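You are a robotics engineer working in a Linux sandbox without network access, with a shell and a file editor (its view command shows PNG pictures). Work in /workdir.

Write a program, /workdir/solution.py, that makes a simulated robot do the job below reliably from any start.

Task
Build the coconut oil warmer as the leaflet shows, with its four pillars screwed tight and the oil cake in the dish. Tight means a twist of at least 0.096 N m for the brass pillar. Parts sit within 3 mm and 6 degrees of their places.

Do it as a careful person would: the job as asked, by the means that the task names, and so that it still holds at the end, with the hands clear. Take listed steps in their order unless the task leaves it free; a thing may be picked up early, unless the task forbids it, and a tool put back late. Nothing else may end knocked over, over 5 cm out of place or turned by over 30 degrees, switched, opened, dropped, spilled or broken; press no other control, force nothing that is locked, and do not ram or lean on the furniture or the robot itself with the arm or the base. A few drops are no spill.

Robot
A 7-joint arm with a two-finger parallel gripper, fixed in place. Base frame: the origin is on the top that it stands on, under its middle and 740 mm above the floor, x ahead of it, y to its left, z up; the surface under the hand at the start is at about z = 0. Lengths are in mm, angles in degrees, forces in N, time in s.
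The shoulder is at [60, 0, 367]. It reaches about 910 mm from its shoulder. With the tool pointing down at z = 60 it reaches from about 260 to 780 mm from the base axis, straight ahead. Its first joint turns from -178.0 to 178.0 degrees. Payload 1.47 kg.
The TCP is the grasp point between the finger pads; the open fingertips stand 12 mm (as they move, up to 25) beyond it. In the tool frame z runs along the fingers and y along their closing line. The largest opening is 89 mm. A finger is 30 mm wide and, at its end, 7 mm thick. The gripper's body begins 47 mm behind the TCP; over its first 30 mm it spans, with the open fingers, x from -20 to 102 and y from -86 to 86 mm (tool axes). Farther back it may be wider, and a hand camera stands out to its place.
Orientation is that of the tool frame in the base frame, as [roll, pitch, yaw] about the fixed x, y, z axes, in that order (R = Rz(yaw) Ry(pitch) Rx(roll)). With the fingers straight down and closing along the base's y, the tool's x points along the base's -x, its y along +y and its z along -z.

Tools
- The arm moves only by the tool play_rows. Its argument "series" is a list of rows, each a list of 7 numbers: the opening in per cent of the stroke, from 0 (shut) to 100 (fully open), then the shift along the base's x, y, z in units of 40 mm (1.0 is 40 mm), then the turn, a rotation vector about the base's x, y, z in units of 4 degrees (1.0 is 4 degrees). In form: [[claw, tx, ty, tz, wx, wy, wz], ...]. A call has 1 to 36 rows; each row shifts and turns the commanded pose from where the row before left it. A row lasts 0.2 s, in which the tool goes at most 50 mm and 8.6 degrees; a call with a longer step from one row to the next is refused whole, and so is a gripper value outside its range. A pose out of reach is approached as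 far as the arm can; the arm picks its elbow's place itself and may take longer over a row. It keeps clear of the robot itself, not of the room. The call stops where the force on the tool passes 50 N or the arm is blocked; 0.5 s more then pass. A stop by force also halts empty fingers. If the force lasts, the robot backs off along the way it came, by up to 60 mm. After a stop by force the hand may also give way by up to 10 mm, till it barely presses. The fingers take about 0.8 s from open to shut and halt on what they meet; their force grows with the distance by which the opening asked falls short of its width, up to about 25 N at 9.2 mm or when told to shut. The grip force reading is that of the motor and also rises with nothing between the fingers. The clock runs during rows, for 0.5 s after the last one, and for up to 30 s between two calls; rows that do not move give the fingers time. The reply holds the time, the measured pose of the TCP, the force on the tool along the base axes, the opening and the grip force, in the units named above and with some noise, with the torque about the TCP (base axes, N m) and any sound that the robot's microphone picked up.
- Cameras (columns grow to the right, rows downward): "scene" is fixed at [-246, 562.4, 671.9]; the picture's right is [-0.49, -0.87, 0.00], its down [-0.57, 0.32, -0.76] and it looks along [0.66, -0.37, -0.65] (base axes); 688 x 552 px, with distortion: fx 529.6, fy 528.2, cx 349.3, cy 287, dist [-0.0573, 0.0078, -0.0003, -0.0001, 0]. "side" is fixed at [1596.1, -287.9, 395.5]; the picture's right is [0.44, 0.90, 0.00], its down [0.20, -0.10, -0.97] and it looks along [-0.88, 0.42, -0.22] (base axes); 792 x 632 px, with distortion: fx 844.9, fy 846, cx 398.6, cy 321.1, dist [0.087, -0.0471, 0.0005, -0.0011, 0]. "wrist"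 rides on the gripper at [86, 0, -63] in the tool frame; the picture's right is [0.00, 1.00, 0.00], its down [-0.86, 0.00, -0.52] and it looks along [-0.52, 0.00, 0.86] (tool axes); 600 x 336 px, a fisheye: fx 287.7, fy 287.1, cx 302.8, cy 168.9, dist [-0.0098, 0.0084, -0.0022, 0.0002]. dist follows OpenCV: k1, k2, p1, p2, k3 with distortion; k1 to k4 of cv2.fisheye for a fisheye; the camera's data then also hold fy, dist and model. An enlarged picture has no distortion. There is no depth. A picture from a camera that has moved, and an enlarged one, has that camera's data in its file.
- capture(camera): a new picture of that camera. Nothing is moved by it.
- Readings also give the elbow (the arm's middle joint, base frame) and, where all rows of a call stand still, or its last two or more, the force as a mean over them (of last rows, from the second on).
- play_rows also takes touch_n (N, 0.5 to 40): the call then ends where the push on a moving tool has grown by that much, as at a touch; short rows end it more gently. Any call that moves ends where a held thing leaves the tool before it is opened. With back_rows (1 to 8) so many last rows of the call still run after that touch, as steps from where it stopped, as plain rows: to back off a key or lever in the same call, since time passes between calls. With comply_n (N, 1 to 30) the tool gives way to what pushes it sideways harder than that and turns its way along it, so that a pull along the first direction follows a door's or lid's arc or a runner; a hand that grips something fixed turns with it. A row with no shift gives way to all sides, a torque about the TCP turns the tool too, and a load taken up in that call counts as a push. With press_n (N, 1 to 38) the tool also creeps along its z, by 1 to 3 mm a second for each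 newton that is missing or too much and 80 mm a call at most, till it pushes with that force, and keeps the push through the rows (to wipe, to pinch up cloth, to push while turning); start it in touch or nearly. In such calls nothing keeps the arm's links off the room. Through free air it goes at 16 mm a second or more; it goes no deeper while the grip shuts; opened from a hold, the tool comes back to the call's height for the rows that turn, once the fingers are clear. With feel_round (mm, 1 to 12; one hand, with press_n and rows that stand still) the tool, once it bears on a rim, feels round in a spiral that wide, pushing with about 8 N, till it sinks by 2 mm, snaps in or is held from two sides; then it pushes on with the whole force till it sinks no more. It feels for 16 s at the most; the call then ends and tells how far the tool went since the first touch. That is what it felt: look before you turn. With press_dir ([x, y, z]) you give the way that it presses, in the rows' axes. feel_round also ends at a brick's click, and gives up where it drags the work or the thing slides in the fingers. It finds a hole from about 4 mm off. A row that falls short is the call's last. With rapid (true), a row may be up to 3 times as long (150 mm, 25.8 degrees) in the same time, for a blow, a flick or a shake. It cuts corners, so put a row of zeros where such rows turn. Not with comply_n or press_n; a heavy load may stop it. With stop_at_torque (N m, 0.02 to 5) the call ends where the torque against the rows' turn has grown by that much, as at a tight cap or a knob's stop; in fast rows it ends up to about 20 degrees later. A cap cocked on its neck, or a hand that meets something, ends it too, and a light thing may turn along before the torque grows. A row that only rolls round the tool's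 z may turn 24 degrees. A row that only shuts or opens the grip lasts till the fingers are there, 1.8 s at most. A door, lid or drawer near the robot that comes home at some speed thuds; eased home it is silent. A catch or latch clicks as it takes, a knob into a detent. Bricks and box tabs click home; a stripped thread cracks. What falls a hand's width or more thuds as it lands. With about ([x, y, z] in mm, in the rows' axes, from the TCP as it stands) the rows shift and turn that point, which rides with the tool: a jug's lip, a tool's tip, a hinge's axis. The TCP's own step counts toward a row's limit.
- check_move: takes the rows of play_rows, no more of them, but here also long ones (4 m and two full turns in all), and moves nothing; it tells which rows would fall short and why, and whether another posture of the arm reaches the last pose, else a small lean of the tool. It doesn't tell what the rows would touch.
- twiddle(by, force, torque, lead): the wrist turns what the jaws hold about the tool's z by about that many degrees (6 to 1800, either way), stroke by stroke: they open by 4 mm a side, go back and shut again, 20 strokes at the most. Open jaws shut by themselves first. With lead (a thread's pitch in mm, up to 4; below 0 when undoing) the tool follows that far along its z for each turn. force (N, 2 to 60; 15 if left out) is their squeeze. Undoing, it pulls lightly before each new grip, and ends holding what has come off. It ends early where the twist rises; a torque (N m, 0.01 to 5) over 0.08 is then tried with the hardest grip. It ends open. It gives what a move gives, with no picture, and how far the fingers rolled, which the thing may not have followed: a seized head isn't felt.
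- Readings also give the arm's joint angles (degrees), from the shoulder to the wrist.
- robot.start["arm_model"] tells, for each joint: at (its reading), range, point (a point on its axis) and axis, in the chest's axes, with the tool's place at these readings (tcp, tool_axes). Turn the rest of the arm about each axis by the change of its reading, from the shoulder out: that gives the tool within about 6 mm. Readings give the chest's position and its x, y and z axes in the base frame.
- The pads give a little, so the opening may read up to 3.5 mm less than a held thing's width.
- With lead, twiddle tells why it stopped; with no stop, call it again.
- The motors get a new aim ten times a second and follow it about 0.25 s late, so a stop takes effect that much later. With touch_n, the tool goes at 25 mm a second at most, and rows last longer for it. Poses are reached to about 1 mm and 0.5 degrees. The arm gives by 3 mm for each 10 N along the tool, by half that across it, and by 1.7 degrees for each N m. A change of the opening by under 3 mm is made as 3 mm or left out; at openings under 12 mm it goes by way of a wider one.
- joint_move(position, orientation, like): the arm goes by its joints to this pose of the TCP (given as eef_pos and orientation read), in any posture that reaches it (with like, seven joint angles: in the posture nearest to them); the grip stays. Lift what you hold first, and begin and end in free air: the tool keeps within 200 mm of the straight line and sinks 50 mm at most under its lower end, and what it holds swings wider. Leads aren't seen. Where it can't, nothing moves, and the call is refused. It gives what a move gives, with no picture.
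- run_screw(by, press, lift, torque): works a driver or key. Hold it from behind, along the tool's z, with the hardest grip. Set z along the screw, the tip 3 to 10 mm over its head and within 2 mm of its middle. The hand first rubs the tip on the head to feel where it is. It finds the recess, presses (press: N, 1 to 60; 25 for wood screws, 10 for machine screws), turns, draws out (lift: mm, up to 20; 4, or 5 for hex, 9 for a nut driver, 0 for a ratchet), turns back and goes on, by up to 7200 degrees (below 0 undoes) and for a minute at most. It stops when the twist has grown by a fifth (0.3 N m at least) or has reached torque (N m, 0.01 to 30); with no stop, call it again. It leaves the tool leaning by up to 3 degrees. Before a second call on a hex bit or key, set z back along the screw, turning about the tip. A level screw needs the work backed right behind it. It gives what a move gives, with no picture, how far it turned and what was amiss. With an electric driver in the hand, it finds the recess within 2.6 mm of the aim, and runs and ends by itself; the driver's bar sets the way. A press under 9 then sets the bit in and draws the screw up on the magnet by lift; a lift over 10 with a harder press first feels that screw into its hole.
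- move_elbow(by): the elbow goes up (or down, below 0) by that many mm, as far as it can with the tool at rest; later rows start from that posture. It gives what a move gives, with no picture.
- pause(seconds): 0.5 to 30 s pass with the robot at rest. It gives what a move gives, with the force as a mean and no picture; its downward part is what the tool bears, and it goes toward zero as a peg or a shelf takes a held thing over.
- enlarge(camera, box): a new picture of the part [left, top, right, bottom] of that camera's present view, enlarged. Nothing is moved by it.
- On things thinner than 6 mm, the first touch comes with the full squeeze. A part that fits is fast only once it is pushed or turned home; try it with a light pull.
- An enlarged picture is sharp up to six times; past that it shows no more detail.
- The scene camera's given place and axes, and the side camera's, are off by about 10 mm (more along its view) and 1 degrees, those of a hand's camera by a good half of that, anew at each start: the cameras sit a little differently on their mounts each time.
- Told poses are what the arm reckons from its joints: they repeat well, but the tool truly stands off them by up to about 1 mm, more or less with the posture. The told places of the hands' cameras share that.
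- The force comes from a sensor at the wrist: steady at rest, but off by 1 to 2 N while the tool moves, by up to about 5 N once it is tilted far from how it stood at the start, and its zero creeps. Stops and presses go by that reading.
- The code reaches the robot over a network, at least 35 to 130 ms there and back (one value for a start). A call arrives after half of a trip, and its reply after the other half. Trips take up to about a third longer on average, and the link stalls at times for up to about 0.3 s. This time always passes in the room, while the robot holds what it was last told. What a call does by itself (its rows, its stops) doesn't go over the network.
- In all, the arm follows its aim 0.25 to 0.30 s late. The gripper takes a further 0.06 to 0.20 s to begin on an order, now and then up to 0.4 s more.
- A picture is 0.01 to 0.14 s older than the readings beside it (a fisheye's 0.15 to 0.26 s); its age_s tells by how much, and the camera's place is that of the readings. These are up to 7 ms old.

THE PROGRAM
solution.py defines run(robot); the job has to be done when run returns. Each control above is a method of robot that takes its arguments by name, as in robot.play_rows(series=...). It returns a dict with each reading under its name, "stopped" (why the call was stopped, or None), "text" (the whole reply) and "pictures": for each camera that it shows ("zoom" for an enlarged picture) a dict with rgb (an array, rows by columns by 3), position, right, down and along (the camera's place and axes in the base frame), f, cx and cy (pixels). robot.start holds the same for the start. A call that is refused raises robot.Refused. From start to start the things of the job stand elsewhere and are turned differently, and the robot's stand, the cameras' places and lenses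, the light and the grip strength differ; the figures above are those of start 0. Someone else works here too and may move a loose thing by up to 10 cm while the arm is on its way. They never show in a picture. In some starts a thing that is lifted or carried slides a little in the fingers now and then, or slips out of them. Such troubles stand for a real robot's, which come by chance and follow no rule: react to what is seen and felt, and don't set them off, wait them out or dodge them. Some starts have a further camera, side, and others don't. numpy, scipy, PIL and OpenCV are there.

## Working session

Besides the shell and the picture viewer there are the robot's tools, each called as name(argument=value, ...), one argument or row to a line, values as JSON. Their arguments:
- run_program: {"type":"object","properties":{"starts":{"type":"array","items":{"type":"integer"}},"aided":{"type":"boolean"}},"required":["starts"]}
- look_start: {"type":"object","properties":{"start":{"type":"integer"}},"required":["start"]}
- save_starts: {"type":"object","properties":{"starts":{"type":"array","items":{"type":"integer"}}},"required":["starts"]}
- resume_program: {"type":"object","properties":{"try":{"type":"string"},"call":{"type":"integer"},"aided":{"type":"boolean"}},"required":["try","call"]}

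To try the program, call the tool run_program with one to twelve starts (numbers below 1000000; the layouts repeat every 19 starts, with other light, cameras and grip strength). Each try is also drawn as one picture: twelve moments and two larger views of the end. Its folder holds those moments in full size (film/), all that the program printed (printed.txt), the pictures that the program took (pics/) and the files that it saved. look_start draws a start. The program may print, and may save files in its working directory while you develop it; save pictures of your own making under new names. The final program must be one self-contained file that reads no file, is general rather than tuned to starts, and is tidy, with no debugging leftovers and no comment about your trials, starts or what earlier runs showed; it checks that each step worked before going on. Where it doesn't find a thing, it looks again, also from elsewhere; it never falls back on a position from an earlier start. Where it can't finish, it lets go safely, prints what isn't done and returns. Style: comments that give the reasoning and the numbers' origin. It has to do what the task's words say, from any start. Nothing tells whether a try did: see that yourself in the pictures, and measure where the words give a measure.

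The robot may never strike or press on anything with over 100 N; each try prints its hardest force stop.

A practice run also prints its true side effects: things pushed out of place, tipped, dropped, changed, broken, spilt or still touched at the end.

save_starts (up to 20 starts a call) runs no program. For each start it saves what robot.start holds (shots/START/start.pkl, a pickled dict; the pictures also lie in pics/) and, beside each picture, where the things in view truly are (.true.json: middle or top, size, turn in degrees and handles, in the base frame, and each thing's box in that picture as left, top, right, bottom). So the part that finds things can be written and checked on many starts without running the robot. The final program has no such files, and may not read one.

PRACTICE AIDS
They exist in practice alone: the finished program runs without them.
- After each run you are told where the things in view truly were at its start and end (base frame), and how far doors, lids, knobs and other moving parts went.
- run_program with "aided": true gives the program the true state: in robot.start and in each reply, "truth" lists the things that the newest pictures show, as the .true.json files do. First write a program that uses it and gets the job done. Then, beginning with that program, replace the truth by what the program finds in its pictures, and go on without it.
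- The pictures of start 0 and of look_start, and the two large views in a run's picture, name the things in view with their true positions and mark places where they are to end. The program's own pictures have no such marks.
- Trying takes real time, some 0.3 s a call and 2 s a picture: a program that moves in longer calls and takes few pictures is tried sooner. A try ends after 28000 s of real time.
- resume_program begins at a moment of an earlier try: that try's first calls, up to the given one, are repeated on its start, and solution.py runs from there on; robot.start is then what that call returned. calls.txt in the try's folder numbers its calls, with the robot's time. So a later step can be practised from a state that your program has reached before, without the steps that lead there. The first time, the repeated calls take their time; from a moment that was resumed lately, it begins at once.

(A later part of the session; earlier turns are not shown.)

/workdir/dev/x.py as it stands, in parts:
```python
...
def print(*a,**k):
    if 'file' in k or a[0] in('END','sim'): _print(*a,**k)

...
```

```bash
cd /workdir/dev; cat > m45.py <<'EOF'
import glob
from PIL import Image,ImageDraw
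rows={100:[264,275,280,281,286],106:[483,494,498,499,505],105:[353,354,370,371,377],107:[114,122,134,140,154],80:[281,289,295,296,301],-80:[439,454,459,472,477]}
W,H=300,220; im=Image.new('RGB',(5*W,len(rows)*H))
for r,(s,calls) in enumerate(rows.items()):
    D=f'/workdir/runs/045_start{abs(s)}'
    C=[int(l.split()[0]) for l in open(D+'/calls.txt') if l[0].isdigit() and l.split()[3] in('capture','enlarge')]
    F=sorted([f for f in glob.glob(D+'/pics/*.png') if not f.split('/')[-1].startswith('000')],key=lambda f:int(f.split('/')[-1].split('_')[0]))
    print(s,len(C),len(F))
    for c,call in enumerate(calls):
        p=Image.open(F[C.index(call)]).convert('RGB'); p.thumbnail((W-4,H-4)); ImageDraw.Draw(p).text((3,3),f'{abs(s)} call {call}',fill=(255,0,255)); im.paste(p,(c*W,r*H))
im.save('/workdir/v/rec45.png')
EOF
python3 m45.py; sed -n 1800,1954p final.py
```

```text
100 130 130
106 126 126
105 126 126
107 129 129
80 139 139
-80 139 139
        if attitude is None:
            raise Trouble("the hand can't stand upright over the slate")
        self.scout.travel(shift(*place + [0, 0, HOVER]) @ attitude, opening)
        if not self.scout.sight(self.slate):
            self.slate.lose()
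            raise Trouble("the slate has been moved")
        return attitude

    def screw_down(self, pillar, seat):
        """Grips a pillar that stands on its stud, and turns it till it is tight."""
        arm = self.arm
        pillar.put(seat.pose, self.slate)
        # It is gripped high, so that the turning knuckles pass over its neighbours.
        attitude = self.stand_over(grasp_pose(pillar, 0, 0, -12)[:3, 3], GRIPS["pillar"][0] + 16)
        self.reach_for(shift(*grasp_pose(pillar, 0, 0, -12)[:3, 3]) @ attitude)
        # The thread takes four turns, and one call makes three.
        for _ in range(4):
            reply = arm.act("twiddle", by=1800, force=15, torque=TIGHT, lead=1)
            arm.claw = 100 * arm.opening / OPEN
            if "rose to the torque" in reply["text"]:
                seat.local = shift(*seat.local[:2, 3], SLATE_TOP)
                pillar.put(seat.pose, self.slate)
                return self.withdraw()
        raise Trouble("a pillar doesn't get tight")

    def centre_cake(self, cake, seat):
        """The cake may land up to 5 mm off the dish's middle. Shut fingertips slide it there."""
        top = (18 + fingertip(0)) * UP
        attitude = self.stand_over(cake.pose[:3, 3] + top, 0)
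        self.drag(shift(*cake.pose[:3, 3] + top) @ attitude, seat.pose[:2, 3] - cake.pose[:2, 3], 2.7)
        cake.put(seat.pose, seat.host)

    # ---- the steps

    def advance(self, part, seat):
        """Does what comes next for a part. True once it is seen where it belongs."""
        self.scout.search([thing for thing in self.world.things if thing.kind != "rest"])
        if part is self.world.held:
            part.likely[1:] = [seat.pose]
            if not self.place(part, seat):
                self.put_down(part)
        elif not seat.holds(part):
            self.pick(part)
        elif not self.confirm(part, seat):
            return False
        elif part.kind == "pillar" and seat.local[2, 3] > SLATE_TOP:
            self.screw_down(part, seat)
        elif part.kind == "dish" and apart(part.pose, seat.pose) > 1 and not seat.retried:
            # The cake's and the lid's play come on top of this, so it is worth setting anew.
            seat.retried = True
            self.pick(part)
        elif part.kind == "cake" and apart(part.pose, seat.pose) > 1.8:
            self.centre_cake(part, seat)
        else:
            return True
        return False

    def lower_here(self):
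        """Goes straight down till what is in the fingers touches something."""
        self.arm.follow([shift(z=-self.arm.pose[2, 3]) @ self.arm.pose], 5.0, touch_n=4)

    def recover(self):
        """Backs off after a trouble, and takes note of what is no longer where it was."""
        arm, scout, part = self.arm, self.scout, self.world.held
        arm.act("pause", seconds=1)
        self.balks.append(arm.pose)
        if part and self.feels(part):
            arm.follow([shift(z=25) @ arm.pose], 6.0, touch_n=8)
            return
        if part and arm.opening > 3:        # it hangs by its very end
            self.lower_here()
        if part:
            part.lose()
        if arm.opening > 3 and arm.reading["gripper_force"] > 1:
            arm.grip(arm.opening + 9)
        if arm.pose[2, 3] < 250:
            arm.follow([arm.pose @ shift(z=-HOVER)], 8.0)
            # What the empty hand met may not be where it was thought.
            place = arm.pose[:3, 3] * [1, 1, 0]
            if not part and scout.calibrated and scout.stand_back(place):
                scout.review(place, 200, LOOKS)

    def persist(self, action):
        """Repeats an action till it says that it is done, and recovers from its troubles."""
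        mishaps = mended = 0
        for _ in range(5 * MISHAPS):
            try:
                if mended < mishaps:
                    self.recover()
                    mended = mishaps
                if action():
                    return
            except (Trouble, self.robot.Refused):
                mishaps += 1
                if mishaps == MISHAPS:
                    raise
        raise Trouble("it keeps coming out wrong")

    def prepare(self):
        if not self.scout.calibrated:
            self.scout.unfold()
            self.scout.calibrate()
        self.scout.survey()
        self.scout.search(self.world.loose)
        return True

    def steps(self):
        """The leaflet's steps in their order, each as a part and its seat."""
        world, slate = self.world, self.slate
        pillars = [thing for thing in world.things if thing.kind == "pillar"]
        steps = [(pillar, Seat(slate, shift(*stud, 24), 6)) for pillar, stud in zip(pillars, STUDS)]
        steps += [(world["cup"], Seat(slate, shift(*RING, SLATE_TOP), 4, fall=1)),
                  (world["tealight"], Seat(world["cup"], shift(z=6), 8, fall=8)),
                  (world["chimney"], Seat(slate, shift(*RING, SLATE_TOP), 14)),
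                  (world["plate"], Seat(slate, shift(*RING, SLATE_TOP + 78), 11)),
                  # The dish is aimed at the slate's ring, lest each part's play add to the last's.
                  (world["dish"], Seat(slate, shift(*RING, SLATE_TOP + 76), 10)),
                  (world["cake"], Seat(world["dish"], shift(z=14), 28, fall=30, play=7)),
                  (world["lid"], Seat(world["dish"], shift(z=37), 5))]
        return steps + [(world[kind], Seat(slate, shift(*at, SLATE_TOP), 26))
                        for kind, at in SOCKETS.items()]

    def let_go(self):
        """Sets down what is in the hand: on a bare spot, or else right where it is."""
        arm, world = self.arm, self.world
        with contextlib.suppress(Trouble, self.robot.Refused):
            self.recover()
            if world.held:
                self.put_down(world.held)
        if world.held:
            self.lower_here()
            arm.grip(arm.opening + 9)
            arm.follow([arm.pose @ shift(z=-HOVER)], 8.0)

    def build(self):
        left = self.steps()
        # At the end the parts that lie on top are checked once more, from well clear of them.
        on_top = left[-3:]
        try:
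            self.persist(self.prepare)
            while left:
                self.persist(lambda: self.advance(*left[0]))
                left.pop(0)
            left = on_top
            self.scout.stand_back(self.slate.pose[:3, 3])
            while left:
                self.persist(lambda: self.advance(*left[0]))
                left.pop(0)
        except (Trouble, self.robot.Refused) as trouble:
            self.let_go()
            print(f"Stopped, because {trouble}. Not done:", ", ".join(part.kind for part, _ in left))


def run(robot):
    Job(robot).build()
```

View /workdir/v/rec45.png

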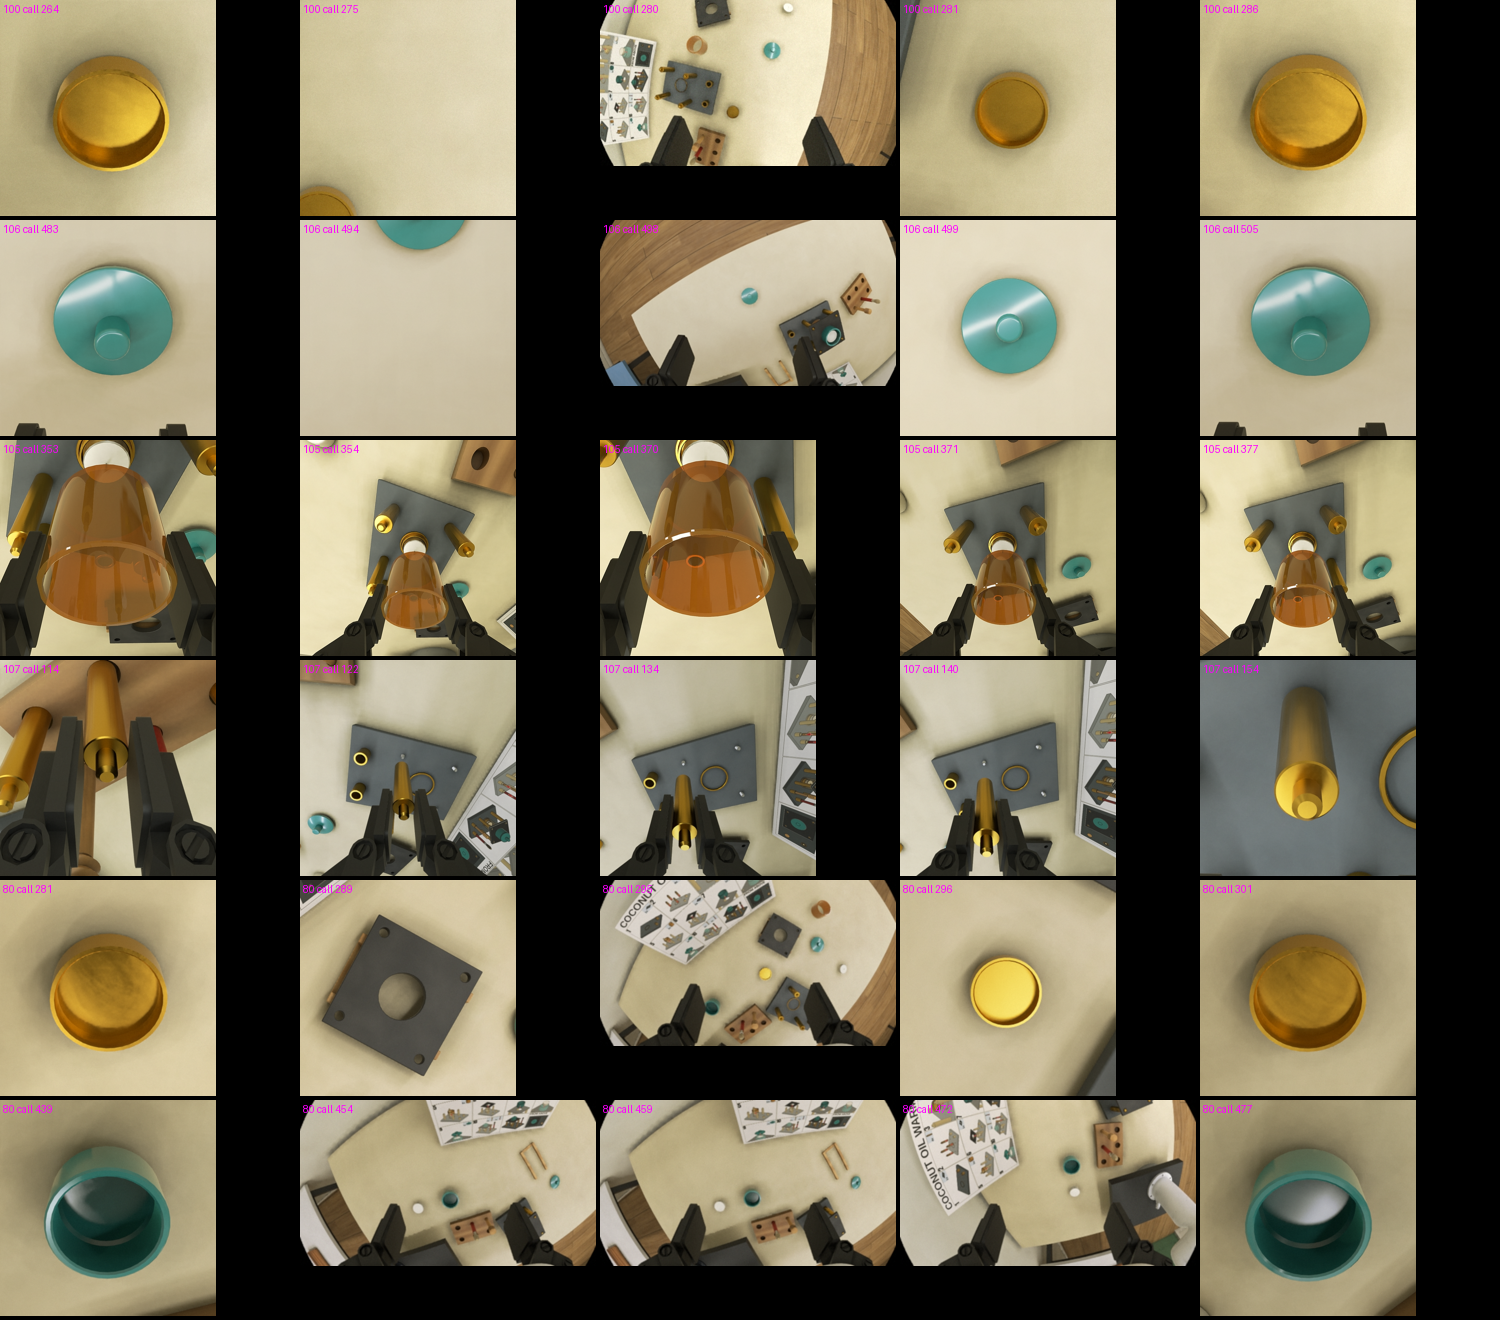

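```bash
cd /workdir; cmp solution.py runs/045_start109/solution.py && echo "solution.py is the tested file"; grep -n "open(\|pickle\|truth\|print(\|^import\|^from\|^TIGHT" solution.py
```

```text
solution.py is the tested file
10:import contextlib
11:import heapq
12:from itertools import chain, combinations, compress, islice, product
14:import cv2
15:import numpy as np
16:from scipy.optimize import least_squares
17:from scipy.sparse.csgraph import dijkstra
18:from scipy.spatial.transform import Rotation
119:    def footprint(self, points):
127:        side = self.footprint(points)
515:    distance = solid.footprint(carry(turn(z=-yaw), np.dstack([x, y, 0 * x])))
1408:TIGHT = 0.16            # N m: well over the 0.096 asked, to allow for the sensor's error
1950:            print(f"Stopped, because {trouble}. Not done:", ", ".join(part.kind for part, _ in left))
```

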